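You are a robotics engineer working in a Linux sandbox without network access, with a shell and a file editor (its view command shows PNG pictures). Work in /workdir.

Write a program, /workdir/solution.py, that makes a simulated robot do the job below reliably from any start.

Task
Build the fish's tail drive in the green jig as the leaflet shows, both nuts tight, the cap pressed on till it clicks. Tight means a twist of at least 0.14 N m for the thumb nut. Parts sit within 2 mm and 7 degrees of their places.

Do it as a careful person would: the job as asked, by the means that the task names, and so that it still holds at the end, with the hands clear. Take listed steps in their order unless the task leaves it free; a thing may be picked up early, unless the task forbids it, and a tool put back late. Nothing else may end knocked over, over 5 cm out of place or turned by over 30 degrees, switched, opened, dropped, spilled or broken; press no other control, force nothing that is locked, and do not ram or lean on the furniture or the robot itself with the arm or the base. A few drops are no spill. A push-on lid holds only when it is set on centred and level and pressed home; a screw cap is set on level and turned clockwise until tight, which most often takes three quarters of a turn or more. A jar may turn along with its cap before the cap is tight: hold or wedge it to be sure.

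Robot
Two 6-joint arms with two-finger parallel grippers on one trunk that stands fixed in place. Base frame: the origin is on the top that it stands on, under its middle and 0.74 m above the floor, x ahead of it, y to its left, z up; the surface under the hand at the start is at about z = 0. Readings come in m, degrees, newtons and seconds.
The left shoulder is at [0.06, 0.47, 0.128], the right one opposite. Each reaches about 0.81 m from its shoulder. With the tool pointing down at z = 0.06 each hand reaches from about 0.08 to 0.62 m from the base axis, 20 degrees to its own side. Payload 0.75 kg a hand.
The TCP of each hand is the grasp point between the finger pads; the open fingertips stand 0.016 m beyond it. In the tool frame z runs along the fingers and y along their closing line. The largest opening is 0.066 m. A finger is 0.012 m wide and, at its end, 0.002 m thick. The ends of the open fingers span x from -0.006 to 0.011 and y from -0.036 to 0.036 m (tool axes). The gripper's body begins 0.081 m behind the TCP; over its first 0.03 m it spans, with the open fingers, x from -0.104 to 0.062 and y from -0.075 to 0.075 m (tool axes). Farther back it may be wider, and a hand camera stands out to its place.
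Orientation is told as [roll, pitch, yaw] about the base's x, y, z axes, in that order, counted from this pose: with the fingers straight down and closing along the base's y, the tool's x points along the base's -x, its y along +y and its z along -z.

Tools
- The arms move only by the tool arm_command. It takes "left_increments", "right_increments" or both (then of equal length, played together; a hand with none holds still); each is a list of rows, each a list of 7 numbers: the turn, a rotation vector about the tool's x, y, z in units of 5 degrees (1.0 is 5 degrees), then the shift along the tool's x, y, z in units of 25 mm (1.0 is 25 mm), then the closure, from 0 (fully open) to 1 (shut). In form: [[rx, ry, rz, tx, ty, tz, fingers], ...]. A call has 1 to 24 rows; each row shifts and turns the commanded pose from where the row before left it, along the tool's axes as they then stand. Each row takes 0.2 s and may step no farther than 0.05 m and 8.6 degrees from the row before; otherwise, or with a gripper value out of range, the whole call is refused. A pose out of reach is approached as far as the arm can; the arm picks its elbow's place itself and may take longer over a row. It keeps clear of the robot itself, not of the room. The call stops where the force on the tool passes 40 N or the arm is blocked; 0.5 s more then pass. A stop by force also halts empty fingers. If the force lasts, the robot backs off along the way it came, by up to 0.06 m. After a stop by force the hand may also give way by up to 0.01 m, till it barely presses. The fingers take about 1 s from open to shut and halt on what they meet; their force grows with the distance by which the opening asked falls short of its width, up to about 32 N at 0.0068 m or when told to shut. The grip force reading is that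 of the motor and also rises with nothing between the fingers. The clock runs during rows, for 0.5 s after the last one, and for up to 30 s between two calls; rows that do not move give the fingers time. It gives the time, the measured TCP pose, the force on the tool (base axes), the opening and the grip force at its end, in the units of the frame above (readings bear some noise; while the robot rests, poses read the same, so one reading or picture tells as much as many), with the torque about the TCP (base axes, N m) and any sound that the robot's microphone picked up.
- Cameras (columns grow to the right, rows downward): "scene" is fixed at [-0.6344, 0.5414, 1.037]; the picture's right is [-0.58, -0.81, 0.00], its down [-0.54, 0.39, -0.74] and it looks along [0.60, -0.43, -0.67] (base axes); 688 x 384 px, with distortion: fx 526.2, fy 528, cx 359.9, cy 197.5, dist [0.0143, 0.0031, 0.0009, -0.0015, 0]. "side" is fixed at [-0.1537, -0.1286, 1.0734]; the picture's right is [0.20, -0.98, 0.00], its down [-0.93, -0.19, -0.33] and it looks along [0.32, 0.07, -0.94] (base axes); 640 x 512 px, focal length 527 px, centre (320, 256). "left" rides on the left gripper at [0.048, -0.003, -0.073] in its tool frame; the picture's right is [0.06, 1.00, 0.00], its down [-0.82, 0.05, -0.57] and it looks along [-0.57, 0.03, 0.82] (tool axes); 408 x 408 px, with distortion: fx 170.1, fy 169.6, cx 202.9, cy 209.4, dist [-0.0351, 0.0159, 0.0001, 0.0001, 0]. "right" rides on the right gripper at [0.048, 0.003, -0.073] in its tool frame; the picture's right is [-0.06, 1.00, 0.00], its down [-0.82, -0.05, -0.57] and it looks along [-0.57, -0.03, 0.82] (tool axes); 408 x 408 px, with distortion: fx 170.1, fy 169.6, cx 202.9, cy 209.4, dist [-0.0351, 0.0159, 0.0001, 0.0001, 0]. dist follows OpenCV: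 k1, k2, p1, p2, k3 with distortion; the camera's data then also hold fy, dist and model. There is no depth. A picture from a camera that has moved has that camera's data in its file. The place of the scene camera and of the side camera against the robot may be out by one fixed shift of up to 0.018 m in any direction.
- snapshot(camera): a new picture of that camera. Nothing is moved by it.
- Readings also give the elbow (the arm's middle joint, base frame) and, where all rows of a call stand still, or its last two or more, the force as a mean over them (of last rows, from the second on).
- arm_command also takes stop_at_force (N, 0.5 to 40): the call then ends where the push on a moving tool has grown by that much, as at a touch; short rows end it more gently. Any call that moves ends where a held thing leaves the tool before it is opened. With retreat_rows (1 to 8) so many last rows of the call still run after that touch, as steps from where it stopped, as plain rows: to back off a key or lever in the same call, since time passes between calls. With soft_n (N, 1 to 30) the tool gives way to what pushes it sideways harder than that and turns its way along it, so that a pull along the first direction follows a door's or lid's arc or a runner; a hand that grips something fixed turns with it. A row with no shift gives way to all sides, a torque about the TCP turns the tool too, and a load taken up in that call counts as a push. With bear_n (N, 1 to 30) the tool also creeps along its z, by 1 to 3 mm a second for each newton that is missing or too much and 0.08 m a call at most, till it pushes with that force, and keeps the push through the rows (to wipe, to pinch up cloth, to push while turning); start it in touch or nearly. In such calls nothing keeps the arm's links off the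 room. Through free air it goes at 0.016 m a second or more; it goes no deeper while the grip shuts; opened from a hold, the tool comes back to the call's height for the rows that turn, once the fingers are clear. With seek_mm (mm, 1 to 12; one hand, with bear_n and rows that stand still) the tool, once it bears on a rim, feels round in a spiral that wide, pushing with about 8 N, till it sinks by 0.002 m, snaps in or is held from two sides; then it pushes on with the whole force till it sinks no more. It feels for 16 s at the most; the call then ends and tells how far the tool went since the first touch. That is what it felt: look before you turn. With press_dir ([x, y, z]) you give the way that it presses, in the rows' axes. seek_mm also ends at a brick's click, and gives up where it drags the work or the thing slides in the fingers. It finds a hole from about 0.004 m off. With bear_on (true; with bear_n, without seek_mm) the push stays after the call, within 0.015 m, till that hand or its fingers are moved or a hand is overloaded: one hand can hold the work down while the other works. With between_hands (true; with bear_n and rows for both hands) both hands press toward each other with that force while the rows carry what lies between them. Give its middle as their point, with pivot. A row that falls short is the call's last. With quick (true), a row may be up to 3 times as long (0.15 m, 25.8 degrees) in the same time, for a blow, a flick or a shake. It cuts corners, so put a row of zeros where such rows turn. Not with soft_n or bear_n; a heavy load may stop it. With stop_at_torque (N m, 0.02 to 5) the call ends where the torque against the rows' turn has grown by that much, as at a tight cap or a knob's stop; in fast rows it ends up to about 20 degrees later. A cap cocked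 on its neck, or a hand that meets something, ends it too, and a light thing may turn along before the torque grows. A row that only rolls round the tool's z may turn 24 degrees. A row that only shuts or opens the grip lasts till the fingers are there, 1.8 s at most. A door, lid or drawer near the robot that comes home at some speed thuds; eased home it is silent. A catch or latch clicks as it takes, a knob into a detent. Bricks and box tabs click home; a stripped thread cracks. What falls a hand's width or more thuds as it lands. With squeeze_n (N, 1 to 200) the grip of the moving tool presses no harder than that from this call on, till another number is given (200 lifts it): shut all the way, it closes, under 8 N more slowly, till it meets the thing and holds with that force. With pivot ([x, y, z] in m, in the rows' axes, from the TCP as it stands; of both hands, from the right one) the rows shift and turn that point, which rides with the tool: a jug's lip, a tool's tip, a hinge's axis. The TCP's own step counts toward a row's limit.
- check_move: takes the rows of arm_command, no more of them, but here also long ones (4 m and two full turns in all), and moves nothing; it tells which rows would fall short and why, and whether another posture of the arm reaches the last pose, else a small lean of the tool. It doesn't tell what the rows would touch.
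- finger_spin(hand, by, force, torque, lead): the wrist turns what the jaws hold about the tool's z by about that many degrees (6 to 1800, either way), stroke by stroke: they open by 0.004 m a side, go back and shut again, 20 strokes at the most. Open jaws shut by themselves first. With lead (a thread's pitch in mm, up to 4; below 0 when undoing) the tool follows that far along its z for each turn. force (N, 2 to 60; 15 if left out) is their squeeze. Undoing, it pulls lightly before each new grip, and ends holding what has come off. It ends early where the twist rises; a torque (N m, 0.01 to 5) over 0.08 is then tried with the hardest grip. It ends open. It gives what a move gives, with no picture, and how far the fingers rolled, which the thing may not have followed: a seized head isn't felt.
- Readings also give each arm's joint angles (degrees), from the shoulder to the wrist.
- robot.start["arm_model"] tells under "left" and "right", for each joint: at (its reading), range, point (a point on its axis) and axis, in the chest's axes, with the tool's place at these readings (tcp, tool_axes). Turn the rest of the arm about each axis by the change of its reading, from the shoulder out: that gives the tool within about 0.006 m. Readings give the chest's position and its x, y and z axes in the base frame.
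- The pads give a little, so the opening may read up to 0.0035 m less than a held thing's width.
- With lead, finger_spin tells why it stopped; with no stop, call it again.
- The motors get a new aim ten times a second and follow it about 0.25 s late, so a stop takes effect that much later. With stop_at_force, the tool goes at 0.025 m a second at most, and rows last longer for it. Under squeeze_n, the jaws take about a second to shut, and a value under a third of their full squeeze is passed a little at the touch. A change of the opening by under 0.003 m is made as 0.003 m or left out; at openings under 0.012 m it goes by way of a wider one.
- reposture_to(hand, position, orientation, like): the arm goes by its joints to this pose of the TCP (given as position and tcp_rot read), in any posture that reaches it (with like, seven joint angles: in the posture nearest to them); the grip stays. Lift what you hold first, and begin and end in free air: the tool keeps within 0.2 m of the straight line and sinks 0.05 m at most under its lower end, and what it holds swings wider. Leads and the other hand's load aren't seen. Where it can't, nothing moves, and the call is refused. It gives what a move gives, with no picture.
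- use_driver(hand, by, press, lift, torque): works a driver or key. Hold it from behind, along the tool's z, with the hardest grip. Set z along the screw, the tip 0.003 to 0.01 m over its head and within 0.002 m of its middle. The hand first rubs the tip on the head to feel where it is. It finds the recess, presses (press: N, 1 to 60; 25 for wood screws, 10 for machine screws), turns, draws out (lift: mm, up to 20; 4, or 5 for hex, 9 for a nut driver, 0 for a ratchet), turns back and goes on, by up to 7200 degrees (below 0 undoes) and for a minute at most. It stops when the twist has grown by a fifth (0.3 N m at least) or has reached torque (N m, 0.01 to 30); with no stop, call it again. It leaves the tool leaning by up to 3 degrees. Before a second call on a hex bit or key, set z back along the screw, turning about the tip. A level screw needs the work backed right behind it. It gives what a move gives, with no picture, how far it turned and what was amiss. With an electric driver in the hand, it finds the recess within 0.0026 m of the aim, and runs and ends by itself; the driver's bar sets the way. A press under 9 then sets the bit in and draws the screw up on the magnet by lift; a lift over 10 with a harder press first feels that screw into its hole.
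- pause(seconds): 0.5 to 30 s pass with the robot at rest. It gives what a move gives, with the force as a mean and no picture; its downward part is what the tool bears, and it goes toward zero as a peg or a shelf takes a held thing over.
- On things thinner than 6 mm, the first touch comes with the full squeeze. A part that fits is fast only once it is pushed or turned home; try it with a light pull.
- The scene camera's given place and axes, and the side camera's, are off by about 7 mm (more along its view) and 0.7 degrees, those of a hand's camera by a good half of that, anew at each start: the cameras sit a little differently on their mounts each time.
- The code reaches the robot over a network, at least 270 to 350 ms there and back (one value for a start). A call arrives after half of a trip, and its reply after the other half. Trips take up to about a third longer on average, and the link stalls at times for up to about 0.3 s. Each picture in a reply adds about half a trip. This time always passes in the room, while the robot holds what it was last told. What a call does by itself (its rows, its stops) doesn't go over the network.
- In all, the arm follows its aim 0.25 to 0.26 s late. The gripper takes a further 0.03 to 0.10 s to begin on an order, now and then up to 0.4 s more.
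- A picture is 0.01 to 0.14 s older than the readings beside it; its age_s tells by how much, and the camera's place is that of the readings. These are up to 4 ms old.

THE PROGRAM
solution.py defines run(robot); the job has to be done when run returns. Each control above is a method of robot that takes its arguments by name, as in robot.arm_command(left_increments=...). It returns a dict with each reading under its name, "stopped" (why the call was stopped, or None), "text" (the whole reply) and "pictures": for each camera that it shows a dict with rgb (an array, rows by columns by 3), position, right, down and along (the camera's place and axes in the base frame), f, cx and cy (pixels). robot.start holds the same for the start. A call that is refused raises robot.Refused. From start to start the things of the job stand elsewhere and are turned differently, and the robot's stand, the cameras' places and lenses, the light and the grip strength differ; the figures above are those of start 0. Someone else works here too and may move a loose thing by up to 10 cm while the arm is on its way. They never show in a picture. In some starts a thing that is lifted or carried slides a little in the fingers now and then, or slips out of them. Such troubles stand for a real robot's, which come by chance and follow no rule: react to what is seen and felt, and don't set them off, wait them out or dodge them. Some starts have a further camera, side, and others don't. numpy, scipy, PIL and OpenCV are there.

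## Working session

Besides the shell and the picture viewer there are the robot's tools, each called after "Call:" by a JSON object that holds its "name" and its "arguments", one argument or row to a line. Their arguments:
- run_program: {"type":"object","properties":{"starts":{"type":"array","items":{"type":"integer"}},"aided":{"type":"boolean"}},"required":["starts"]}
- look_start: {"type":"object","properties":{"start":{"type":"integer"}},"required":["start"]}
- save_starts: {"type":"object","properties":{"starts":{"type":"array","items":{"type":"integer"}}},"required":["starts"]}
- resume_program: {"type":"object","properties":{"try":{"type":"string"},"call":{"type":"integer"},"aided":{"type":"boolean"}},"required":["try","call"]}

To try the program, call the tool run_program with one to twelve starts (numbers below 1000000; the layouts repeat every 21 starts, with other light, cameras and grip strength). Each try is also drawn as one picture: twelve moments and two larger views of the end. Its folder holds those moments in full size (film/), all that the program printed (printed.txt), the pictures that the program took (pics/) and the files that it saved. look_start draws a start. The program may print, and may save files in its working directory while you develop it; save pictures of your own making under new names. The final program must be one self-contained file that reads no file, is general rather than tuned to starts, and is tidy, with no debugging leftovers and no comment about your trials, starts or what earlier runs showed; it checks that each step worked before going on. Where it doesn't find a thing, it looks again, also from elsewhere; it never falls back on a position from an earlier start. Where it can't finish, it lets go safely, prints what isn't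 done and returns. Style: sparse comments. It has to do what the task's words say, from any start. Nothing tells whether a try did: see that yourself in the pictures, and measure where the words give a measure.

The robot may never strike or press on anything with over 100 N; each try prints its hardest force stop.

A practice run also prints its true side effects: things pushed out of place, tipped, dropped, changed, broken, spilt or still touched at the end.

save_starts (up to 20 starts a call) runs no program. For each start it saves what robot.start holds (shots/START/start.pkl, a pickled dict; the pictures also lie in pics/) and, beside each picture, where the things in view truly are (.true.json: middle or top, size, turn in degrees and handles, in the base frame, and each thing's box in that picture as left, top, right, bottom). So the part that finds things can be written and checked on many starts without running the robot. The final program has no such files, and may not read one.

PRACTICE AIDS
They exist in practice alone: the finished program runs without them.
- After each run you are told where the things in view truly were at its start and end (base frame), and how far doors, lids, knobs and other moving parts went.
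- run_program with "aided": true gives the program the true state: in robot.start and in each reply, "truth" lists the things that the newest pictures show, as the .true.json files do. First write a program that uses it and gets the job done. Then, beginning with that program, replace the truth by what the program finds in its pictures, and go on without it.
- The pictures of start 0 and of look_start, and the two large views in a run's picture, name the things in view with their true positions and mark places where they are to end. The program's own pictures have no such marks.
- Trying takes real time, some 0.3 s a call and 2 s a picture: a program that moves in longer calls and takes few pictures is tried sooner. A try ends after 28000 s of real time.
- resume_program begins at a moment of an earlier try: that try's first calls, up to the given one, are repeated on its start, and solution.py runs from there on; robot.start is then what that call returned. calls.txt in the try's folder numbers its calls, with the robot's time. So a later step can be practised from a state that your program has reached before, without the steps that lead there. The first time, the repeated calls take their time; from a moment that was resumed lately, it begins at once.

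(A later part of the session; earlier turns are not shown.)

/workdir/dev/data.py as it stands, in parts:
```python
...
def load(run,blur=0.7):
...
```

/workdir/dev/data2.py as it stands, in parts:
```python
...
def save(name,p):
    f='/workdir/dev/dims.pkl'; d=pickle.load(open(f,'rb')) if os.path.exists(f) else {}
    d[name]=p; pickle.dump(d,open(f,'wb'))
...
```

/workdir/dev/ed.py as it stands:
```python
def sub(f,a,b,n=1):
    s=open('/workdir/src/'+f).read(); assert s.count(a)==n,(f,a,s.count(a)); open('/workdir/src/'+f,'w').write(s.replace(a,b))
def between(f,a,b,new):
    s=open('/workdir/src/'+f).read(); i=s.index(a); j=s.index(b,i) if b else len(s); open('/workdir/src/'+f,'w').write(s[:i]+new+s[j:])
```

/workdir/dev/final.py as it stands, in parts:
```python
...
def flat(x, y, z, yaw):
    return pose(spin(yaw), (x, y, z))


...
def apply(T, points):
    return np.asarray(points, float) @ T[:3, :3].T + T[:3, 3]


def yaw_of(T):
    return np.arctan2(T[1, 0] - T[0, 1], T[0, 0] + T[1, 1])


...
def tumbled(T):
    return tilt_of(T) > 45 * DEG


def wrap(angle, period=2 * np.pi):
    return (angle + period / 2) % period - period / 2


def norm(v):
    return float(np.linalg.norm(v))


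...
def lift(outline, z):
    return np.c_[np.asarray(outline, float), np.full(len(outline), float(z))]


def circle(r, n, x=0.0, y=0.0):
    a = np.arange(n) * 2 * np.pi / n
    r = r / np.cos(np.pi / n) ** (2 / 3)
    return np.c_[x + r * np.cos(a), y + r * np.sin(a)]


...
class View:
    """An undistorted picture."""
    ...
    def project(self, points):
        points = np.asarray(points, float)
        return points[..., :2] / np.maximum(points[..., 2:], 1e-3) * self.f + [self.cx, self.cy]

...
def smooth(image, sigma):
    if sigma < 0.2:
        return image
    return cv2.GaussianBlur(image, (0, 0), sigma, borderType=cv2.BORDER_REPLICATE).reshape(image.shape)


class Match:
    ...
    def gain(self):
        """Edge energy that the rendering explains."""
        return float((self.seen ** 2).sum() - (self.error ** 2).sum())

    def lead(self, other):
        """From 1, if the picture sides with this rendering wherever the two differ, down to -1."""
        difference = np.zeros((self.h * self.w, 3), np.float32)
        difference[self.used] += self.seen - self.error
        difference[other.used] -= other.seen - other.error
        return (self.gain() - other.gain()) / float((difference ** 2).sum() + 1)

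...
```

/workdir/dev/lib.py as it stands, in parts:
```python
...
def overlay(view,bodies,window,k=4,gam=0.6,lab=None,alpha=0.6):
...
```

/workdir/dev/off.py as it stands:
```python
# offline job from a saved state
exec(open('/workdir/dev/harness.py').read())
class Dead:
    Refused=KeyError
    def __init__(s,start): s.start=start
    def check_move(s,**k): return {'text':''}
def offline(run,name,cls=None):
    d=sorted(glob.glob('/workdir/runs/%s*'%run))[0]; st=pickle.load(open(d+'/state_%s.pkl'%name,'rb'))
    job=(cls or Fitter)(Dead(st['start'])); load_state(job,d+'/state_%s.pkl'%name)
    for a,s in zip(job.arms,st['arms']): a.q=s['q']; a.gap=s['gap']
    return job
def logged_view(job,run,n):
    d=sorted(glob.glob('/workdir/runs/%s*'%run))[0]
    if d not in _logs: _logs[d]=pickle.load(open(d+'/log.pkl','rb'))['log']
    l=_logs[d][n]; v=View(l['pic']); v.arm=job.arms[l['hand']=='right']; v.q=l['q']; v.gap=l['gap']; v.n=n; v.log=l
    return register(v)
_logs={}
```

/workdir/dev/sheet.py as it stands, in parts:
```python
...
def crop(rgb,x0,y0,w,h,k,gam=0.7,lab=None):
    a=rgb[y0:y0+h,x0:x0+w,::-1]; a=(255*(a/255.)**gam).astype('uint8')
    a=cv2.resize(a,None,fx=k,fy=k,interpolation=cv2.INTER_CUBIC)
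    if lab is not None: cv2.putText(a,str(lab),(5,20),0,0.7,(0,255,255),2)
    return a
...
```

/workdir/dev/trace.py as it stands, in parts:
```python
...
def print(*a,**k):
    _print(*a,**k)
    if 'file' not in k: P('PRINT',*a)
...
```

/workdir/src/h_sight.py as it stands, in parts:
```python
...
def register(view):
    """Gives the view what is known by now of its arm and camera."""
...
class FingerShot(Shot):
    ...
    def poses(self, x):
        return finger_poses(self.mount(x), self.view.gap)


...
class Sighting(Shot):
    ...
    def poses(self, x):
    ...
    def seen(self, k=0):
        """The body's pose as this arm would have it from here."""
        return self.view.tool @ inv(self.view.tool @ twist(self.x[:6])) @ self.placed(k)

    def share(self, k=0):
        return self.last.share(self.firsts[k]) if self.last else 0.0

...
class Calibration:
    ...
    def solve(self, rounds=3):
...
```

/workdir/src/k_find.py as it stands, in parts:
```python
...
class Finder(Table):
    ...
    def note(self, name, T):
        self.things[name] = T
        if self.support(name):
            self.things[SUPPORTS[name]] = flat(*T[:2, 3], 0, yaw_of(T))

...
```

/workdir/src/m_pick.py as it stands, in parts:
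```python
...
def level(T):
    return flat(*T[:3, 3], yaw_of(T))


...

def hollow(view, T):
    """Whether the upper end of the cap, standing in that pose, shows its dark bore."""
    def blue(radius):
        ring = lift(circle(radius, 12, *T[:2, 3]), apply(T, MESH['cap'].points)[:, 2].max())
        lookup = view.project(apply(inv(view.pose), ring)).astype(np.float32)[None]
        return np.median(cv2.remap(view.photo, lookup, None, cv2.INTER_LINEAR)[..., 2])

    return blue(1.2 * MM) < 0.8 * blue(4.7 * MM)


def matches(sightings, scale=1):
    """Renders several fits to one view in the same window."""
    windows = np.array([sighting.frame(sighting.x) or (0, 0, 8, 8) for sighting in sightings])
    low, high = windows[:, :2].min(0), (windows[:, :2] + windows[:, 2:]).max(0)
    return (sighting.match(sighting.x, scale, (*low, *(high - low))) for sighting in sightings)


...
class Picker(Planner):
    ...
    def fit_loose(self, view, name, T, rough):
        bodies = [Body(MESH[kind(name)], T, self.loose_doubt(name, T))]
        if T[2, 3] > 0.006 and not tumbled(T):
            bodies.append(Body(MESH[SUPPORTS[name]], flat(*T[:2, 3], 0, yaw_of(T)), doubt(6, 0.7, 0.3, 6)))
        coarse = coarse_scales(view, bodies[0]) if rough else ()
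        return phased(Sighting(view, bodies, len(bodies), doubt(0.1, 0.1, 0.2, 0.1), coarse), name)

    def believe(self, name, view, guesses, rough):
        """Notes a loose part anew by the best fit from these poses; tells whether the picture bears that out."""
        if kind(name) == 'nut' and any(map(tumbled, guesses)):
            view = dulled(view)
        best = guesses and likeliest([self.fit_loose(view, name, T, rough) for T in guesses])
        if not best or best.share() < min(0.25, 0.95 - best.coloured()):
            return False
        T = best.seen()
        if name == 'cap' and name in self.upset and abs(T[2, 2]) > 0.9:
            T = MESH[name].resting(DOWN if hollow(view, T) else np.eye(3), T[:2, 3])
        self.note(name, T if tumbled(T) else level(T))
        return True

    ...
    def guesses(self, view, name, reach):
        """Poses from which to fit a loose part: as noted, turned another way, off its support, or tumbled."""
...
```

Call:
{"name": "run_program", "arguments": {
  "starts": [401,408],
  "aided": true
}}

```text
start 401: the program ran to its end; ended at 1741 s after 831 calls; force stops 0; side effects: none; picture: runs/079_start401/film.png
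truly, at the start (base frame, m): drive chassis middle [0.292, 0.372, 0.024], turned 19.0 degrees; drive motor middle [0.196, 0.179, 0.008], turned -72.0 degrees; crown gear middle [0.038, 0.09, 0.008], turned -39.0 degrees; middle gear middle [0.113, 0.172, 0.008], turned 141.0 degrees; sector gear middle [0.263, -0.14, 0.017], turned 98.0 degrees; gear bridge middle [0.002, -0.216, 0.015], turned -78.0 degrees; fin arm middle [0.264, 0.017, 0.011], turned -3.0 degrees; tail fin middle [0.148, -0.242, 0.095], turned 18.0 degrees; thumb nut middle [0.094, -0.007, 0.008], turned -92.0 degrees; thumb nut middle [0.268, -0.073, 0.008], turned 16.0 degrees; shaft cap middle [0.066, -0.342, 0.007], turned 153.0 degrees; leaflet middle [0.427, -0.016, 0.133], turned -86.0 degrees; fin stand middle [0.148, -0.242, 0.012], turned -72.0 degrees; bridge rest middle [0.002, -0.218, 0.006], turned -78.0 degrees
truly, at the end (base frame, m): drive chassis middle [0.165, -0.05, 0.034], turned -90.0 degrees; drive motor middle [0.165, -0.009, 0.022], turned -90.0 degrees; crown gear middle [0.165, -0.037, 0.022], turned -145.0 degrees; middle gear middle [0.165, -0.057, 0.03], turned 159.0 degrees; sector gear middle [0.165, -0.082, 0.046], turned -89.0 degrees; gear bridge middle [0.165, -0.05, 0.042], turned -91.0 degrees; fin arm middle [0.165, -0.084, 0.058], turned -89.0 degrees; tail fin middle [0.165, -0.083, 0.137], turned -89.0 degrees; thumb nut middle [0.166, 0.021, 0.053], turned -66.0 degrees; thumb nut middle [0.164, -0.121, 0.053], turned -23.0 degrees; shaft cap middle [0.165, -0.084, 0.062], turned 139.0 degrees; fin stand middle [0.186, -0.242, 0.012], turned -71.0 degrees; bridge rest middle [0.002, -0.218, 0.006], turned -78.0 degrees
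the fin is not between the fingers; trying again
finished

start 408: the program ran to its end; ended at 1933 s after 912 calls; force stops 0; side effects: none; picture: runs/079_start408/film.png
truly, at the start (base frame, m): drive chassis middle [0.011, 0.259, 0.024], turned 99.0 degrees; drive motor middle [0.173, 0.194, 0.008], turned -137.0 degrees; crown gear middle [0.208, 0.345, 0.008], turned 92.0 degrees; middle gear middle [0.236, 0.418, 0.008], turned 39.0 degrees; sector gear middle [0.264, 0.268, 0.017], turned -104.0 degrees; gear bridge middle [-0.04, -0.185, 0.015], turned -67.0 degrees; fin arm middle [0.232, 0.039, 0.011], turned 142.0 degrees; tail fin middle [0.228, -0.157, 0.095], turned 40.0 degrees; thumb nut middle [0.038, -0.265, 0.008], turned -167.0 degrees; thumb nut middle [0.096, -0.27, 0.008], turned 74.0 degrees; shaft cap middle [0.06, -0.311, 0.007], turned -19.0 degrees; leaflet middle [0.452, 0.016, 0.133], turned -89.0 degrees; fin stand middle [0.228, -0.157, 0.012], turned -50.0 degrees
truly, at the end (base frame, m): drive chassis middle [0.116, 0.049, 0.034], turned -90.0 degrees; drive motor middle [0.116, 0.09, 0.022], turned -90.0 degrees; crown gear middle [0.116, 0.062, 0.022], turned 53.0 degrees; middle gear middle [0.116, 0.042, 0.03], turned -19.0 degrees; sector gear middle [0.116, 0.017, 0.046], turned -90.0 degrees; gear bridge middle [0.115, 0.05, 0.042], turned -91.0 degrees; fin arm middle [0.116, 0.015, 0.058], turned -89.0 degrees; tail fin middle [0.116, 0.014, 0.137], turned -89.0 degrees; thumb nut middle [0.116, -0.022, 0.053], turned -156.0 degrees; thumb nut middle [0.116, 0.12, 0.053], turned -8.0 degrees; shaft cap middle [0.116, 0.015, 0.062], turned -49.0 degrees; fin stand middle [0.254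, -0.184, 0.012], turned -51.0 degrees
finished
```

```bash
cd /workdir; cat dev/stat.py | head -30; python dev/stat.py 07 2>&1 | tail -40; head -5 runs/078_start401/calls.txt | cut -c1-200; ls runs/078_start401/pics | grep png | wc -l;  ls runs/078_start401/pics | grep png | sed -n '45,140p' | tr '\n' ' '
```

```text
import sys,glob,re,collections
rows=collections.defaultdict(list)
for pat in sys.argv[1:]:
  for d in sorted(glob.glob('/workdir/runs/%s*'%pat)):
    try: L=open(d+'/trace.txt').read().split('\n')
    except: continue
    cur=None; s=''
    def flush():
        if cur: rows[cur].append(s)
    for l in L:
        m=re.search(r'==== (\w+) ?(.*?) t=',l)
        if m: flush(); cur=m.group(2) if m.group(1)=='install' else None; s=''
        for k,c in (('OFFER','o'),('SEEK','S'),('WIGGLE','w'),('NOT ENTERED','x'),('NOT LOWERED','X'),('EASE','E'),('PUT BACK','P'),('HUNT ','H'),('SLID','~'),('PRINT','!'),('MOVED','?')):
            if k in l and not (c=='?' and s.endswith('?')): s+=c
    flush()
for k,v in rows.items(): print(k.ljust(8),' '.join(v))
chassis  ! H! ow ow o ow o o ! H! ow o o o ! H! ?~ow o ow ow ow ow o~ owS owSxo o ow owSw o o o o ow owS owSw ow
crown    o ! H! o o o o o o o o o o~w oS o o o ?oS H! H! o ! H! o o o o o o ! o o o o o o o
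motor    o oE ow o o ow ?Ho o owS ow o~~w P! ow P! ow o ow owSw ow o ow o ow o o o o o ow P! o o ow
middle   o ! H! o o o o o oS o o o ~o o o oS o oS ! H! o ! H! o o o o ?Ho o o o o ow o oS o
sector   oSw ! H! P! o ! H! P! o ! H! P! o o o oSw o o o o o o ow o ~oSH! H! H! H! H! H! H! H! H! H!  ! H! ?P! o ! H! P! oS o o o o o o o o o o o o
bridge   oww oww oww owww ow ow oww ow ow ow ow o~ oww oww o ow ow owwwXoww oww owwwXo ow ow owEwwwX ow oww ow ow ow ~owwwwXowxowxoww
nut 1    ! o ?o ! H! P! o ! H! P! o? ! H! P! P! P! P! P! o ! H! ?P! P! P! o o o oxo oxo o o o o ! o o o ?Hoxo o ow ow o o oxo o o ow o oxo
nut 2    o o ! H! oxoxoxoxoSwH! o ! H! H~P! ! H! ! ~P! oxo ! H! P! o ! H! P! o ! H! P! ! H! o o o o o o o o ?Ho o o o o o o o o o o o o o ow
arm      ! H! o o ow o o ?! H! ?P! o ow o o o o o o o ! H! ow ! H! o o o o o ! ?o o o owxo? o ow o o
cap      o ~! H! P! oxo ! H! P! o ow o Ho~H! H! H! H! H! H! H! H! H! H! H! H! o ?o oxo o o ?HP! P! P! P! P! P! P! P! P! P! P! P! o o ! H! P! P! o ?! H! P! ow o o o o o o o o o oxo ! ?o o
fin      o o~wwwEE! o owwwE?wwwE?! o?H! ! ! ! ! ! ! ! ! ! ! ! o o ! o o o o o o oEE! o o o o o ! oE o~wxoE?E! o o o o o o o o o o
1 0.9 s reposture_to
2 2.2 s reposture_to
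3 4.5 s arm_command
4 6.7 s arm_command
5 10.8 s arm_command
214
1142_right.png 1146_right.png 1150_right.png 1156_right.png 1163_right.png 1170_right.png 1176_right.png 1194_right.png 1199_right.png 1203_right.png 1205_right.png 1207_right.png 1211_right.png 1217_left.png 1218_right.png 1226_left.png 1227_right.png 1229_left.png 1230_right.png 1239_right.png 123_left.png 127_left.png 132_left.png 138_left.png 148_left.png 155_left.png 161_left.png 165_left.png 170_left.png 175_left.png 181_left.png 183_left.png 185_left.png 194_left.png 202_left.png 206_left.png 208_left.png 212_left.png 217_left.png 221_left.png 228_left.png 234_right.png 238_right.png 243_right.png 248_right.png 257_right.png 264_right.png 273_right.png 280_right.png 284_right.png 289_right.png 294_right.png 299_right.png 302_right.png 304_right.png 309_right.png 312_right.png 314_right.png 322_right.png 324_right.png 326_right.png 332_right.png 334_right.png 341_right.png 344_right.png 346_right.png 354_right.png 356_right.png 363_right.png 367_right.png 369_right.png 376_right.png 379_right.png 381_right.png 387_right.png 407_left.png 411_left.png 415_left.png 419_left.png 427_left.png 429_left.png 431_left.png 438_left.png 440_left.png 442_left.png 450_left.png 452_left.png 454_left.png 461_left.png 463_left.png 466_left.png 487_left.png 498_right.png 502_right.png 504_right.png 508_right.png 
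```

```bash
cd /workdir; python - <<'E'
from PIL import Image,ImageDraw
import glob
def sheet(d,ns,box,k,cols,out='v/a.jpg'):
    w,h=int((box[2]-box[0])*k),int((box[3]-box[1])*k); S=Image.new('RGB',(w*cols,h*((len(ns)+cols-1)//cols)))
    for i,n in enumerate(ns):
        f=glob.glob(d+'/pics/%03d_*.png'%n)[0]; a=Image.open(f).convert('RGB').crop(box).resize((w,h),Image.BICUBIC).point(lambda v:255*(v/255)**.7)
        ImageDraw.Draw(a).text((3,3),f.split('/')[-1],fill='yellow'); S.paste(a,(i%cols*w,i//cols*h))
    S.save(out,quality=88)
sheet('runs/078_start401',[289,294,299,302,304,309,312,314,322,324,326,332],(44,0,364,408),0.8,6)
E
for r in 077_start342 077_start336 077_start330; do sed -n '/install bridge/,/STATE bridge/p' runs/$r/trace.txt | grep -c WIGGLE; done;  grep -l "NOT LOWERED" runs/07*/trace.txt
```

```text
1
1
3
runs/077_start328/trace.txt
runs/077_start330/trace.txt
runs/077_start333/trace.txt
runs/079_start408/trace.txt
```

View /workdir/v/a.jpg

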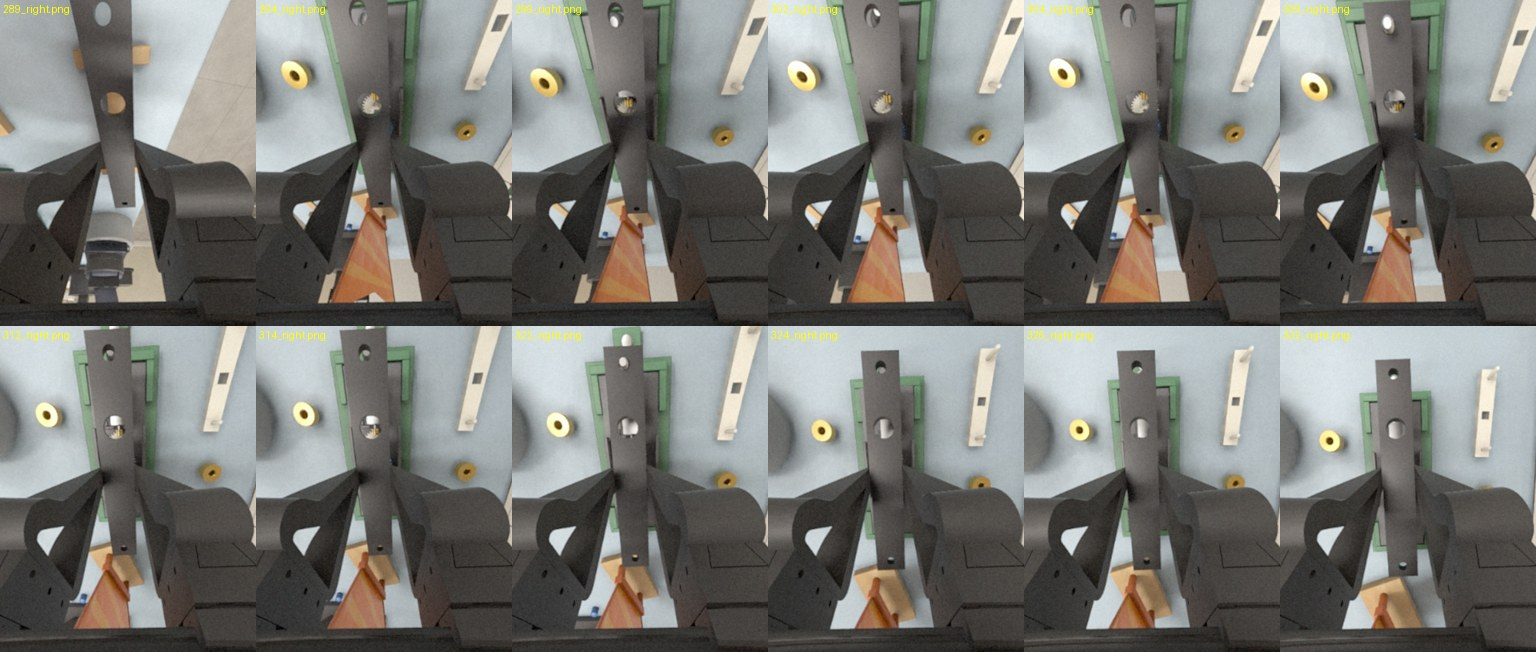

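```bash
cd /workdir; cat > dev/pics.py <<'E'
from PIL import Image,ImageDraw
import glob,sys
def sheet(d,ns,box,k,cols,out='/workdir/v/a.jpg'):
    d=glob.glob('/workdir/runs/%s*'%d)[0]
    w,h=int((box[2]-box[0])*k),int((box[3]-box[1])*k); S=Image.new('RGB',(w*cols,h*((len(ns)+cols-1)//cols)))
    for i,n in enumerate(ns):
        f=glob.glob(d+'/pics/%03d_*.png'%n)[0]; a=Image.open(f).convert('RGB').crop(box).resize((w,h),Image.BICUBIC).point(lambda v:255*(v/255)**.7)
        ImageDraw.Draw(a).text((3,3),f.split('/')[-1],fill='yellow'); S.paste(a,(i%cols*w,i//cols*h))
    S.save(out,quality=88)
if __name__=='__main__': sheet(sys.argv[1],list(map(int,sys.argv[2:])),(44,0,364,408),0.7,6)
E
python dev/pics.py 078_start401 257 264 273 280 284 289 387 407 411 415 419 487; ls runs/078_start401/pics | grep png | sort -n | awk -F_ '$1>480 && $1<700' | tr '\n' ' '
```

```text
487_left.png 498_right.png 502_right.png 504_right.png 508_right.png 514_right.png 519_right.png 521_right.png 524_right.png 529_right.png 543_left.png 547_left.png 549_left.png 551_left.png 553_left.png 558_left.png 562_left.png 570_left.png 578_left.png 587_left.png 595_left.png 603_left.png 611_left.png 622_left.png 626_left.png 631_left.png 635_left.png 
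```

View /workdir/v/a.jpg

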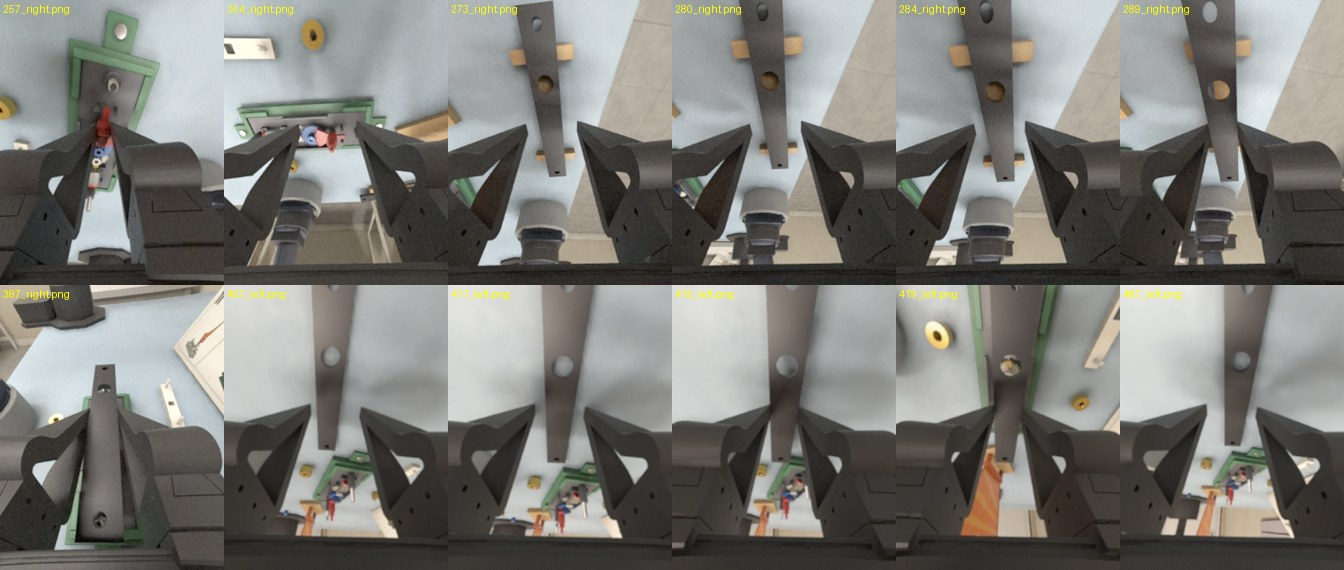

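```bash
cd /workdir; export OMP_NUM_THREADS=1 OPENBLAS_NUM_THREADS=1; cat >> dev/off.py <<'E'
def saved_view(job,run,n,gap):
    import json
    from PIL import Image
    f=[f for f in glob.glob('/workdir/runs/%s*/pics/%03d_*.json'%(run,n)) if 'true' not in f][0]
    p=json.load(open(f)); p['rgb']=np.array(Image.open(f[:-5]+'.png')); v=View(p); arm=v.arm=job.arms['right' in f.split('/')[-1]]
    fresh=Arm(job.rig,arm.hand); v.q=arm.chain.solve(v.given@inv(fresh.mount)); v.gap=gap; v.n=n
    return register(v)
E
cat > dev/q3.py <<'E'
exec(open('/workdir/dev/off.py').read())
job=offline('079_start401','sector'); print(yaw_of(job.things['bridge'])/DEG,job.things['bridge'][:3,3]); T0=job.things['bridge']; ims=[]
for n in (273,280):
    job.note('bridge',T0)
    v=saved_view(job,'078_start401',n,.044)
    G=list(job.guesses(v,'bridge',.014)); S=[job.fit_loose(v,'bridge',T,True) for T in G]
    for T,s,m in zip(G,S,matches(S)): print(n,'guess z %.0f yaw %.0f'%(T[2,3]*1e3,yaw_of(T)/DEG),'->',s.seen()[:3,3]*1e3,'yaw %.0f gain %.0f share %.2f'%(yaw_of(s.seen())/DEG,m.gain(),s.share()))
    for s in S[-2:]: ims.append(overlay(v,list(zip(s.meshes,s.poses(s.x))),(100,0,200,300),1.6))
cv2.imwrite('/workdir/v/a.jpg',np.hstack(ims))
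E
python dev/q3.py
```

```text
-81.00000000000001 [-0.   -0.22  0.01]
273 guess z 0 yaw -80 -> [  -3.42 -211.05    5.28] yaw -79 gain 1176338 share 0.47
273 guess z 0 yaw 100 -> [  -3.44 -210.97    5.26] yaw 101 gain 1226505 share 0.55
273 guess z 12 yaw -80 -> [  -3.65 -213.6    11.65] yaw -79 gain 1465146 share 0.64
273 guess z 12 yaw 100 -> [  -3.67 -213.61   11.8 ] yaw 101 gain 1478868 share 0.65
280 guess z 0 yaw -80 -> [  -4.06 -207.15    4.83] yaw -79 gain 1122971 share 0.39
280 guess z 0 yaw 100 -> [  -4.28 -206.09    4.86] yaw 101 gain 1139784 share 0.45
280 guess z 12 yaw -80 -> [  -3.41 -213.84   11.43] yaw -79 gain 1338472 share 0.51
280 guess z 12 yaw 100 -> [  -3.15 -215.58   11.69] yaw 101 gain 1342195 share 0.60
```

View /workdir/v/a.jpg

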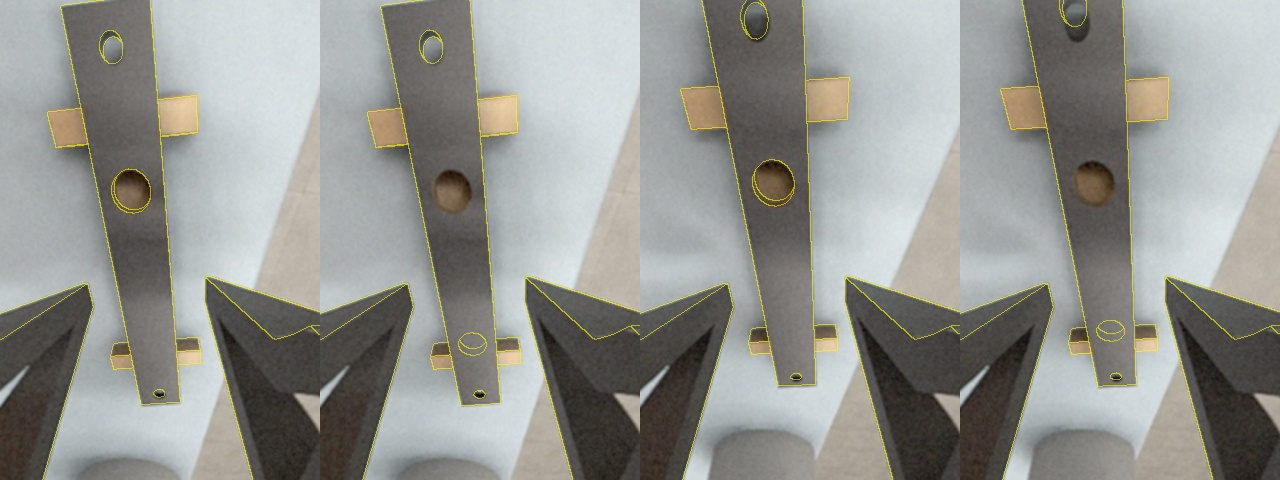

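```bash
cd /workdir; export OMP_NUM_THREADS=1 OPENBLAS_NUM_THREADS=1; cat > dev/q4.py <<'E'
exec(open('/workdir/dev/off.py').read())
import re,os,sys
def sample(view,image,points):
    lookup=view.project(apply(inv(view.pose),points)).clip(-9,9999).astype(np.float32)[None]
    return cv2.remap(image,lookup,None,cv2.INTER_LINEAR)[0]
def rim(view,T):
    rings=[apply(T,lift(circle(r,24,34.5),5.8)*MM) for r in (4.5,9.5)]
    free=np.min([sample(view,view.free,r) for r in rings],0)>.9
    a,b=(np.log(sample(view,smooth(view.photo,.8),r).clip(0)+8) for r in rings)
    d=(a-b)[free]
    return (np.linalg.norm(d,axis=1).mean(),norm(d.mean(0)),free.mean()) if free.sum()>6 else (np.nan,np.nan,free.mean())
for d in sorted(sum([glob.glob('/workdir/runs/%s*'%p) for p in sys.argv[1:]],[])):
    RUN=d.split('/')[-1]
    if not os.path.exists(d+'/log.pkl') or not os.path.exists(d+'/state_sector.pkl'): continue
    txt=open(d+'/trace.txt').read(); out=RUN
    for name in ('bridge','chassis'):
        job=offline(RUN,'sector')
        ms=re.findall(r'loose %s pic (\d+) .*\] \[\s*([-\d.]+)\s+([-\d.]+)\s+([-\d.]+)\s*\] yaw (\S+) tilt 0.0 TRUTH.* yaw (\S+) tilt'%name,txt)
        for m in ms[:2 if name=='bridge' else 1]:
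            v=logged_view(job,RUN,int(m[0])); T=flat(*np.array(m[1:4],float)*MM,float(m[4])*DEG)
            wrong=abs(wrap((float(m[4])-float(m[5]))*DEG))>1.5
            if wrong: T=T@flat(0,0,0,np.pi)
            F=T@flat(0,0,0,np.pi)
            if name=='bridge': out+=' | %s hole %s blank %s'%('WRONG'*wrong,np.array(rim(v,T)),np.array(rim(v,F)))
            else:
                S=[job.fit_loose(v,name,X,True) for X in (T,F)]; a,b=matches(S); out+=' | chassis %s ratio %.3f lead %.2f'%('WRONG'*wrong,a.gain()/b.gain(),a.lead(b))
    print(out,flush=True); _logs.clear()
E
(python dev/q4.py 075 076 079 > /tmp/a.txt &); python dev/q4.py 077 064 074 >/tmp/b.txt; cat /tmp/a.txt /tmp/b.txt
```

```text
075_start315 |  hole [0.93 0.83 1.  ] blank [0.06 0.02 1.  ] |  hole [1.36 1.21 1.  ] blank [0.08 0.05 1.  ] | chassis  ratio 1.729 lead 1.01
075_start316 |  hole [0.77 0.57 1.  ] blank [0.07 0.01 1.  ] |  hole [0.73 0.36 1.  ] blank [0.1  0.03 1.  ] | chassis  ratio 1.166 lead 1.03
075_start317 |  hole [1.09 0.85 1.  ] blank [0.08 0.02 1.  ] |  hole [1.07 0.84 1.  ] blank [0.09 0.02 1.  ] | chassis  ratio 1.415 lead 0.93
075_start318 |  hole [0.65 0.45 1.  ] blank [0.07 0.03 1.  ] |  hole [0.78 0.49 1.  ] blank [0.1  0.05 1.  ] | chassis  ratio 1.687 lead 0.98
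075_start319 |  hole [0.61 0.38 1.  ] blank [0.05 0.   1.  ] |  hole [0.62 0.37 1.  ] blank [0.09 0.02 1.  ] | chassis  ratio 1.887 lead 1.01
075_start320 |  hole [0.8  0.59 1.  ] blank [0.1  0.04 1.  ] |  hole [0.73 0.5  1.  ] blank [0.09 0.01 1.  ] | chassis  ratio 1.350 lead 1.03
075_start321 |  hole [0.89 0.75 1.  ] blank [0.05 0.04 1.  ] |  hole [1.1  0.86 1.  ] blank [0.08 0.08 1.  ] | chassis  ratio 1.221 lead 1.03
075_start322 |  hole [0.92 0.55 1.  ] blank [0.07 0.02 1.  ] |  hole [0.84 0.42 1.  ] blank [0.08 0.01 1.  ] | chassis  ratio 1.684 lead 1.02
075_start323 |  hole [0.74 0.46 1.  ] blank [0.08 0.03 1.  ] |  hole [0.79 0.5  1.  ] blank [0.07 0.02 1.  ] | chassis  ratio 1.229 lead 1.04
076_start325 |  hole [0.67 0.37 1.  ] blank [0.1  0.05 1.  ] |  hole [0.73 0.43 1.  ] blank [0.12 0.08 1.  ] | chassis  ratio 1.701 lead 0.99
076_start327 |  hole [0.86 0.58 1.  ] blank [0.09 0.   1.  ] |  hole [1.02 0.7  1.  ] blank [0.1  0.02 1.  ] | chassis  ratio 1.208 lead 1.05
079_start401 |  hole [1.02 0.84 1.  ] blank [0.1  0.01 1.  ] |  hole [0.73 0.5  1.  ] blank [0.1  0.01 1.  ] | chassis  ratio 1.436 lead 1.00
079_start408 | WRONG hole [1.   0.64 1.  ] blank [0.05 0.01 1.  ] |  hole [0.82 0.75 1.  ] blank [0.1  0.01 1.  ] | chassis  ratio 1.284 lead 1.04
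064_start252 |  hole [1.03 0.92 1.  ] blank [0.06 0.04 1.  ] |  hole [1.29 1.15 1.  ] blank [0.08 0.07 1.  ] | chassis  ratio 1.495 lead 0.99
064_start253 |  hole [0.8  0.53 1.  ] blank [0.07 0.02 1.  ] |  hole [0.82 0.43 1.  ] blank [0.06 0.01 1.  ] | chassis  ratio 1.194 lead 1.00
064_start254 |  hole [1.08 0.93 1.  ] blank [0.1  0.01 1.  ] |  hole [0.79 0.59 1.  ] blank [0.1  0.02 1.  ] | chassis  ratio 1.464 lead 0.97
064_start255 | WRONG hole [0.66 0.41 1.  ] blank [0.07 0.03 1.  ] |  hole [1.96 1.95 1.  ] blank [0.12 0.04 1.  ] | chassis  ratio 1.851 lead 1.02
064_start256 |  hole [0.68 0.48 1.  ] blank [0.1  0.02 1.  ] |  hole [0.7  0.44 1.  ] blank [0.06 0.01 1.  ] | chassis  ratio 1.812 lead 0.99
064_start259 |  hole [0.96 0.79 1.  ] blank [0.08 0.01 1.  ] |  hole [0.78 0.49 1.  ] blank [0.1  0.01 1.  ] | chassis  ratio 1.432 lead 1.04
064_start261 |  hole [1.   0.62 1.  ] blank [0.05 0.01 1.  ] |  hole [0.96 0.51 1.  ] blank [0.04 0.02 1.  ] | chassis  ratio 1.597 lead 1.06
064_start262 |  hole [2.54 2.54 1.  ] blank [0.12 0.05 1.  ] |  hole [0.67 0.38 1.  ] blank [0.07 0.05 1.  ] | chassis  ratio 1.417 lead 0.98
064_start264 |  hole [0.8  0.51 1.  ] blank [0.07 0.   1.  ] |  hole [0.92 0.58 1.  ] blank [0.08 0.02 1.  ] | chassis  ratio 1.209 lead 1.01
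074_start304 |  hole [0.67 0.38 1.  ] blank [0.09 0.06 1.  ] |  hole [0.74 0.45 1.  ] blank [0.1  0.06 1.  ] | chassis  ratio 1.514 lead 1.01
074_start308 |  hole [0.77 0.47 1.  ] blank [0.11 0.01 1.  ] |  hole [0.8  0.49 1.  ] blank [0.11 0.03 1.  ] | chassis  ratio 1.602 lead 0.99
077_start328 |  hole [0.7  0.56 1.  ] blank [0.09 0.   1.  ] |  hole [0.73 0.5  1.  ] blank [0.13 0.02 1.  ] | chassis  ratio 1.625 lead 1.03
077_start329 | WRONG hole [0.65 0.37 1.  ] blank [0.1  0.02 1.  ] |  hole [0.64 0.43 1.  ] blank [0.06 0.02 1.  ] | chassis  ratio 1.709 lead 1.01
077_start330 |  hole [0.75 0.64 1.  ] blank [0.05 0.01 1.  ] |  hole [1.09 0.89 1.  ] blank [0.06 0.04 1.  ] | chassis  ratio 1.252 lead 1.00
077_start331 |  hole [1.   0.87 1.  ] blank [0.09 0.02 1.  ] |  hole [0.69 0.41 1.  ] blank [0.09 0.   1.  ] | chassis  ratio 1.158 lead 0.93
077_start332 | WRONG hole [1.   0.78 1.  ] blank [0.05 0.03 1.  ] |  hole [1.54 1.54 1.  ] blank [0.11 0.02 1.  ] | chassis  ratio 1.473 lead 1.04
077_start333 |  hole [1.02 0.94 1.  ] blank [0.08 0.06 1.  ] |  hole [0.86 0.72 1.  ] blank [0.1 0.1 1. ] | chassis  ratio 1.780 lead 0.98
077_start334 |  hole [0.72 0.43 1.  ] blank [0.06 0.01 1.  ] |  hole [0.97 0.63 1.  ] blank [0.1  0.06 1.  ] | chassis  ratio 1.780 lead 1.03
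077_start335 |  hole [0.98 0.76 1.  ] blank [0.07 0.01 1.  ] |  hole [1.13 0.84 1.  ] blank [0.05 0.03 1.  ] | chassis  ratio 1.337 lead 0.98
077_start336 |  hole [0.79 0.64 1.  ] blank [0.06 0.05 1.  ] |  hole [1.25 1.08 1.  ] blank [0.08 0.06 1.  ] | chassis  ratio 1.511 lead 0.98
077_start342 |  hole [0.82 0.72 1.  ] blank [0.05 0.05 1.  ] |  hole [1.15 0.97 1.  ] blank [0.06 0.06 1.  ] | chassis  ratio 1.199 lead 1.04
```

```bash
cd /workdir; cat > /tmp/e.py <<'E'
exec(open('/workdir/dev/ed.py').read())
between('m_pick.py','def hollow(','def matches(','''def sampled(view, image, points):
    lookup = view.project(apply(inv(view.pose), points)).clip(-9, 9999).astype(np.float32)
    return cv2.remap(image, lookup[None], None, cv2.INTER_LINEAR)[0]


def hollow(view, T):
    """Whether the upper end of the cap, standing in that pose, shows its dark bore."""
    top = apply(T, MESH['cap'].points)[:, 2].max()
    bore, rim = (np.median(sampled(view, view.photo, lift(circle(r * MM, 12, *T[:2, 3]), top))[:, 2])
                 for r in (1.2, 4.7))
    return bore < 0.8 * rim


def hole_contrast(view, T):
    """How clearly the bridge shows a hole where, in that pose, it has the one for the shaft."""
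    rings = [apply(T, lift(circle(r, 24, 34.5), 5.8) * MM) for r in (4.5, 9.5)]
    shown = np.min([sampled(view, view.free, ring) for ring in rings], 0) > 0.9
    inner, outer = (np.log(sampled(view, smooth(view.photo, 0.8), ring).clip(0) + 8) for ring in rings)
    return np.where(shown, np.linalg.norm(inner - outer, axis=1), 0.3).mean()


''')
sub('m_pick.py',"""        self.note(name, T if tumbled(T) else level(T))
""","""        if name == 'bridge' and rough:
            T = max(T, T @ flat(0, 0, 0, np.pi), key=lambda T: hole_contrast(view, T))
        self.note(name, T if tumbled(T) else level(T))
""")
E
python /tmp/e.py; for r in 079_start408 077_start328; do echo == $r; sed -n '/install bridge/,/STATE bridge/p' runs/$r/trace.txt | grep -v "loose\|plan" | sed 's/tool \[[^]]*\]//' | cut -c1-170; done
```

```text
== 079_start408
[212] ==== install bridge t=544 cpu 101 mem 279
[245]    SLID 56 [ 2.2  0.1 -0.6  0.1 -0.5 -0.1]
[245]  held bridge pic 56 share 0.31 change [ 0.8  0.1 -0.9 -0.  -0.4 -0.  -0. ] gap 22.6 TRUTH [ -39. -186.] yaw -67 tilt 0 z [35. 42.]
[250]   OFFER [0. 0.]
[251]  works bridge pic 57 shares [0.66 0.87 0.87 0.32]  first [ 1.1 -0.2 -1.6 -0.2  0.1 -0.2  3.2] off [-0.5 -2.  31.5  0.6 -0.2  0.2]
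[252]    offset [ 0.7 21.6] xy [-0.2  0.7] F [1.  6.1 1. ]
[254]    offset [ 0.8 20.9] xy [-0.3 -0.7] F [-0.1  5.7 -0.9]
[256]    offset [ 0.7 20.2] xy [ 0.2 -0.6] F [-0.1 -2.3 -3.2]
[258]  works bridge pic 58 shares [0.64 0.9  0.8  0.69]  first [-0.2  0.4  1.  -0.1 -2.4  0.3 -0.3] off [-0.3 -0.  16.3 -0.3 -2.6  0.5]
[258]    offset [ 0.8 19.5] xy [0.2 0.2] F [0.8 5.2 0.2]
[258]    WIGGLE
[260]  works bridge pic 59 shares [0.62 0.87 0.77 0.73]  first [-0.4  0.1  0.7  0.2 -0.5 -0.   0.6] off [ 0.   0.1 14.5  0.3 -0.5 -0.1]
[260]    offset [ 0.4 15.1] xy [ 0.2 -0.1] F [0.6 7.6 0.2]
[262]  works bridge pic 60 shares [0.69 0.87 0.82 0.67]  first [ 0.7  0.1 -0.4  0.3 -3.   0.1 -0.8] off [ 0.3  0.6  3.8 -0.1 -2.3 -0. ]
[262]    offset [0.8 6.6] xy [ 0.7 -0.3] F [1.4 6.9 7.1]
[262]    WIGGLE
[264]  works bridge pic 61 shares [0.67 0.91 0.77 0.68]  first [ 0.2 -0.1 -0.1  0.  -1.4 -0.2  0.1] off [ 0.5  0.3  3.2  0.2 -1.9 -0.6]
[264]    offset [1.2 5.6] xy [ 0.3 -0.5] F [-0.3 -3.  -0.9]
[264]    WIGGLE
[266]  works bridge pic 62 shares [0.62 0.9  0.74 0.72]  first [ 0.2  0.1  0.2 -0.  -2.1 -0.  -1.2] off [ 0.4  0.2  3.1  0.4 -2.4 -0.4]
[266]    offset [0.9 6. ] xy [ 0.2 -0.4] F [ 1.1 -0.1  2.7]
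[266]    WIGGLE
[268]  works bridge pic 63 shares [0.57 0.88 0.77 0.58]  first [-0.2 -0.1  0.9  0.5 -2.4 -0.1  0.6] off [ 0.1  0.6  3.7  0.6 -2.2  0.2]
[268]    offset [0.9 6.4] xy [ 0.7 -0.1] F [0.6 0.9 0.2]
[268]    NOT LOWERED
[269]   OFFER [0. 0.]
[270]  works bridge pic 64 shares [0.67 0.89 0.82 0.6 ]  first [ 0.5 -0.3 -1.6 -0.4  1.9 -0.3  1.7] off [ 1.5  0.8 29.3  0.3 -0.9 -0.4]
[271]    offset [ 0.4 21.8] xy [-0.3 -0.3] F [ 0. -2. -1.]
[273]  works bridge pic 65 shares [0.67 0.91 0.81 0.51]  first [ 0.  -0.1 -0.  -0.2 -0.5 -0.   1.9] off [-0.6 -1.  19.6  0.5 -0.7  0.1]
[273]    offset [ 0.8 20.5] xy [-0.6  0.4] F [-0.9 -3.   5.5]
[273]    WIGGLE
[275]  works bridge pic 66 shares [0.67 0.91 0.85 0.57]  first [ 0.   0.1  0.2 -0.4 -1.   0.1  0.8] off [-0.   1.  16.7 -1.5 -0.8 -0. ]
[275]    offset [ 1.1 17.7] xy [ 1.1 -0.1] F [0.6 7.9 2. ]
[275]    NOT ENTERED
[276]   OFFER [1. 0.]
[277]  works bridge pic 67 shares [0.67 0.89 0.83 0.68]  first [-0.  -0.1 -0.2 -0.3  0.5 -0.1  1.8] off [ 1.8  1.8 29.3 -1.6 -0.6 -0.3]
[278]    offset [ 2.6 21.6] xy [ 2.2 -0.3] F [ 0.6  2.3 -0.5]
[280]    offset [ 0.4 22.8] xy [-0.3 -0.2] F [-0.9 -4.1 -1.7]
[282]  works bridge pic 68 shares [0.65 0.88 0.81 0.6 ]  first [ 0.1 -0.  -0.  -0.2 -0.8  0.   1.5] off [-3.4 -0.6 19.7  0.5 -0.4 -0.3]
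[282]    offset [ 3.4 20.3] xy [-0.2  3.3] F [-0.7  0.5  2.2]
[282]    WIGGLE
[284]  works bridge pic 69 shares [0.62 0.89 0.78 0.31]  first [ 0.1  0.   0.2 -0.4 -1.   0.   0.9] off [ 0.5 -0.1 19.1 -0.1 -1.2  0.1]
[284]    offset [ 0.8 20.6] xy [ 0.3 -0.6] F [-0.2  0.   1.1]
[284]    NOT ENTERED
[285]   OFFER [-1.  0.]
[286]  works bridge pic 70 shares [0.68 0.88 0.84 0.75]  first [-0.  -0.  -0.2 -0.3  0.3 -0.1  1.5] off [ 0.8 -0.  30.  -1.2 -0.9 -0.2]
[287]    offset [ 0.9 22. ] xy [ 0.4 -0.3] F [-0.2 -1.5 -0.4]
[289]    offset [ 1.2 20. ] xy [ 0.3 -1.2] F [ 0.7 -1.  -1.5]
[291]    offset [ 0.2 23.4] xy [-0.1  0.1] F [-0.7 -4.3 -2.3]
[293]  works bridge pic 71 shares [0.72 0.88 0.83 0.65]  first [-0.1 -0.1 -0.1 -0.1  0.1 -0.   1.7] off [ 0.6  0.  14.2 -0.6 -0.5  0. ]
[293]    offset [ 0.7 14.7] xy [ 0.1 -0.7] F [ 0.5 -2.  -2.2]
[295]  works bridge pic 72 shares [0.67 0.87 0.71 0.7 ]  first [ 0.2  0.   0.6  0.2 -4.1  0.   2.3] off [ 0.4  0.   6.4  0.7 -4.  -0.4]
[295]    offset [ 0.8 11.3] xy [ 0.1 -0.4] F [-0.3 -5.3 10.4]
[295]    WIGGLE
[297]  works bridge pic 73 shares [0.66 0.86 0.71 0.7 ]  first [ 0.3  0.1  0.2  0.1 -3.2 -0.1  1.4] off [ 0.5 -0.4  5.5  0.5 -3.3 -0.3]
[297]    offset [0.7 9.6] xy [-0.3 -0.5] F [0.8 7.3 2.7]
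[297]    WIGGLE
[299]  works bridge pic 74 shares [0.62 0.88 0.63 0.75]  first [ 0.  -0.  -0.2 -0.1  0.1  0.1  0.8] off [ 0.6 -0.3  2.7 -0.5  0.2 -0.1]
[299]    offset [0.6 2.9] xy [-0.2 -0.5] F [0.4 6.5 1. ]
[299]   LET GO swing 2.8
[305]  seated bridge pic 75 shares [0.84 0.82 0.8  0.85]  col 0.86 off [-0.2 -0.4  0.2 -3.5  1.2  0.2] TRUTH [115.  51.] yaw -90 tilt 0 z [39. 45.]
[309]  seated bridge pic 76 shares [0.78 0.71 0.84 0.8 ]  col 0.94 off [-0.6  0.1 -0.2 -1.   0.1 -0.5] TRUTH [115.  51.] yaw -90 tilt 0 z [39. 45.]
[309]  CHECK bridge 0.0 TRUTH [115.  51.] yaw -90 tilt 0 z [39. 45.]
[309] STATE bridge call 309 t=802
== 077_start328
[240] ==== install bridge t=643 cpu 129 mem 336
[254]  held bridge pic 63 share 0.54 change [ 0.4  0.1 -0.3  0.1 -0.   0.1 -0.2] gap 23.0 TRUTH [  25. -171.] yaw -83 tilt 0 z [38. 44.]
[258]   OFFER [0. 0.]
[259]  works bridge pic 64 shares [0.65 0.68 0.64 0.2 ]  first [ 0.1 -0.  -0.1 -0.   0.1  0.1  0.1] off [ 0.6 -0.3 32.7  0.7 -0.1  0.1]
[260]    offset [ 1.  20.8] xy [-0.1  0.8] F [ 0.3  3.  -0.7]
[262]    offset [ 0.4 22.2] xy [ 0.1 -0.2] F [-0.4 -2.6 -1.9]
[264]  works bridge pic 65 shares [0.7  0.82 0.86 0.52]  first [ 0.2 -0.1 -0.2 -0.3  0.3 -0.1  0.1] off [ 0.1 -0.5 14.4 -1.   0.1 -0.4]
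[264]    offset [ 0.9 14.5] xy [-0.5 -0.1] F [ 0.2 -1.5 -0.6]
[266]  works bridge pic 66 shares [0.63 0.83 0.7  0.21]  first [ 0.8 -0.2 -0.7 -0.  -2.9 -0.3  0.6] off [ 0.5 -0.3  4.3 -0.  -2.5 -0.7]
[266]    offset [1.3 7.4] xy [-0.3 -0.5] F [0.7 4.5 6.2]
[266]    WIGGLE
[268]  works bridge pic 67 shares [0.65 0.81 0.65 0.33]  first [-0.1 -0.   0.2 -0.  -0.8 -0.1  1. ] off [-0.2 -0.4  5.2  0.2 -0.6 -0.6]
[268]    offset [1.1 5.9] xy [-0.4  0.2] F [-0.2  1.7  3. ]
[268]    WIGGLE
[270]  works bridge pic 68 shares [0.64 0.7  0.53 0.3 ]  first [ 0.1 -0.   0.   0.  -2.3 -0.2  1.1] off [-0.  -0.1  4.   0.1 -2.4 -0.7]
[270]    offset [0.9 6.9] xy [-0.1  0. ] F [0.1 2.6 8.2]
[270]    WIGGLE
[272]  works bridge pic 69 shares [0.68 0.65 0.51 0.3 ]  first [ 0.   0.1  0.   0.1 -0.8 -0.   0.4] off [-0.4 -0.1  4.9 -0.  -0.7 -0.3]
[272]    offset [0.7 5.8] xy [-0.1  0.4] F [ 0.4 -0.5  4. ]
[272]    NOT LOWERED
[273]   OFFER [0. 0.]
[274]  works bridge pic 70 shares [0.69 0.7  0.66 0.55]  first [-0.4  0.1  0.5  0.2 -0.6  0.   0.5] off [-1.9 -0.6 32.7  0.8 -1.6 -0.1]
[275]    offset [ 1.3 21.1] xy [-0.7  0.8] F [1.2 7.9 0.9]
[277]    offset [ 2.  21.9] xy [-1.  -1.6] F [-1.5 -4.6 -3.3]
[279]    offset [ 0.5 20.2] xy [-0.1 -0.4] F [-0.9 -1.5 -2. ]
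[281]  works bridge pic 71 shares [0.71 0.65 0.56 0.41]  first [ 0.1 -0.1 -0.2  0.1  0.4 -0.   0.9] off [-0.9 -0.  15.4 -0.5  0.3 -0.2]
[281]    offset [ 0.9 15.8] xy [0.  0.9] F [ 0.7  2.6 -1.2]
[283]  works bridge pic 72 shares [0.67 0.64 0.48 0.74]  first [ 0.5 -0.1 -0.5 -0.2 -1.9 -0.   1.3] off [-1.4  0.3  3.4 -0.4 -1.9 -0.4]
[283]    offset [1.6 5.8] xy [0.3 1.4] F [-0.1  0.3  3.5]
[283]    WIGGLE
[285]  works bridge pic 73 shares [0.69 0.62 0.5  0.72]  first [ 0.1  0.   0.  -0.1 -1.7  0.1  0.6] off [-0.4  0.2  3.3 -0.1 -1.4 -0.3]
[285]    offset [0.7 5.1] xy [0.2 0.4] F [-0.4 -0.8  2.8]
[285]    WIGGLE
[287]  works bridge pic 74 shares [0.66 0.61 0.48 0.66]  first [ 0.3 -0.  -0.3 -0.  -1.3 -0.1  0.4] off [-0.3  0.4  1.5 -0.1 -0.8 -0.3]
[287]    offset [0.8 2.6] xy [0.4 0.3] F [-1.8 -1.3 -0.2]
[287]   LET GO swing -2.6
[293]  seated bridge pic 75 shares [0.83 0.81 0.72 0.76]  col 0.89 off [-0.1  0.2  0.6 -1.5  0.5  0.2] TRUTH [166. -49.] yaw -90 tilt 0 z [39. 45.]
[293]  CHECK bridge 0.0 TRUTH [166. -49.] yaw -90 tilt 0 z [39. 45.]
[293] STATE bridge call 293 t=780
```

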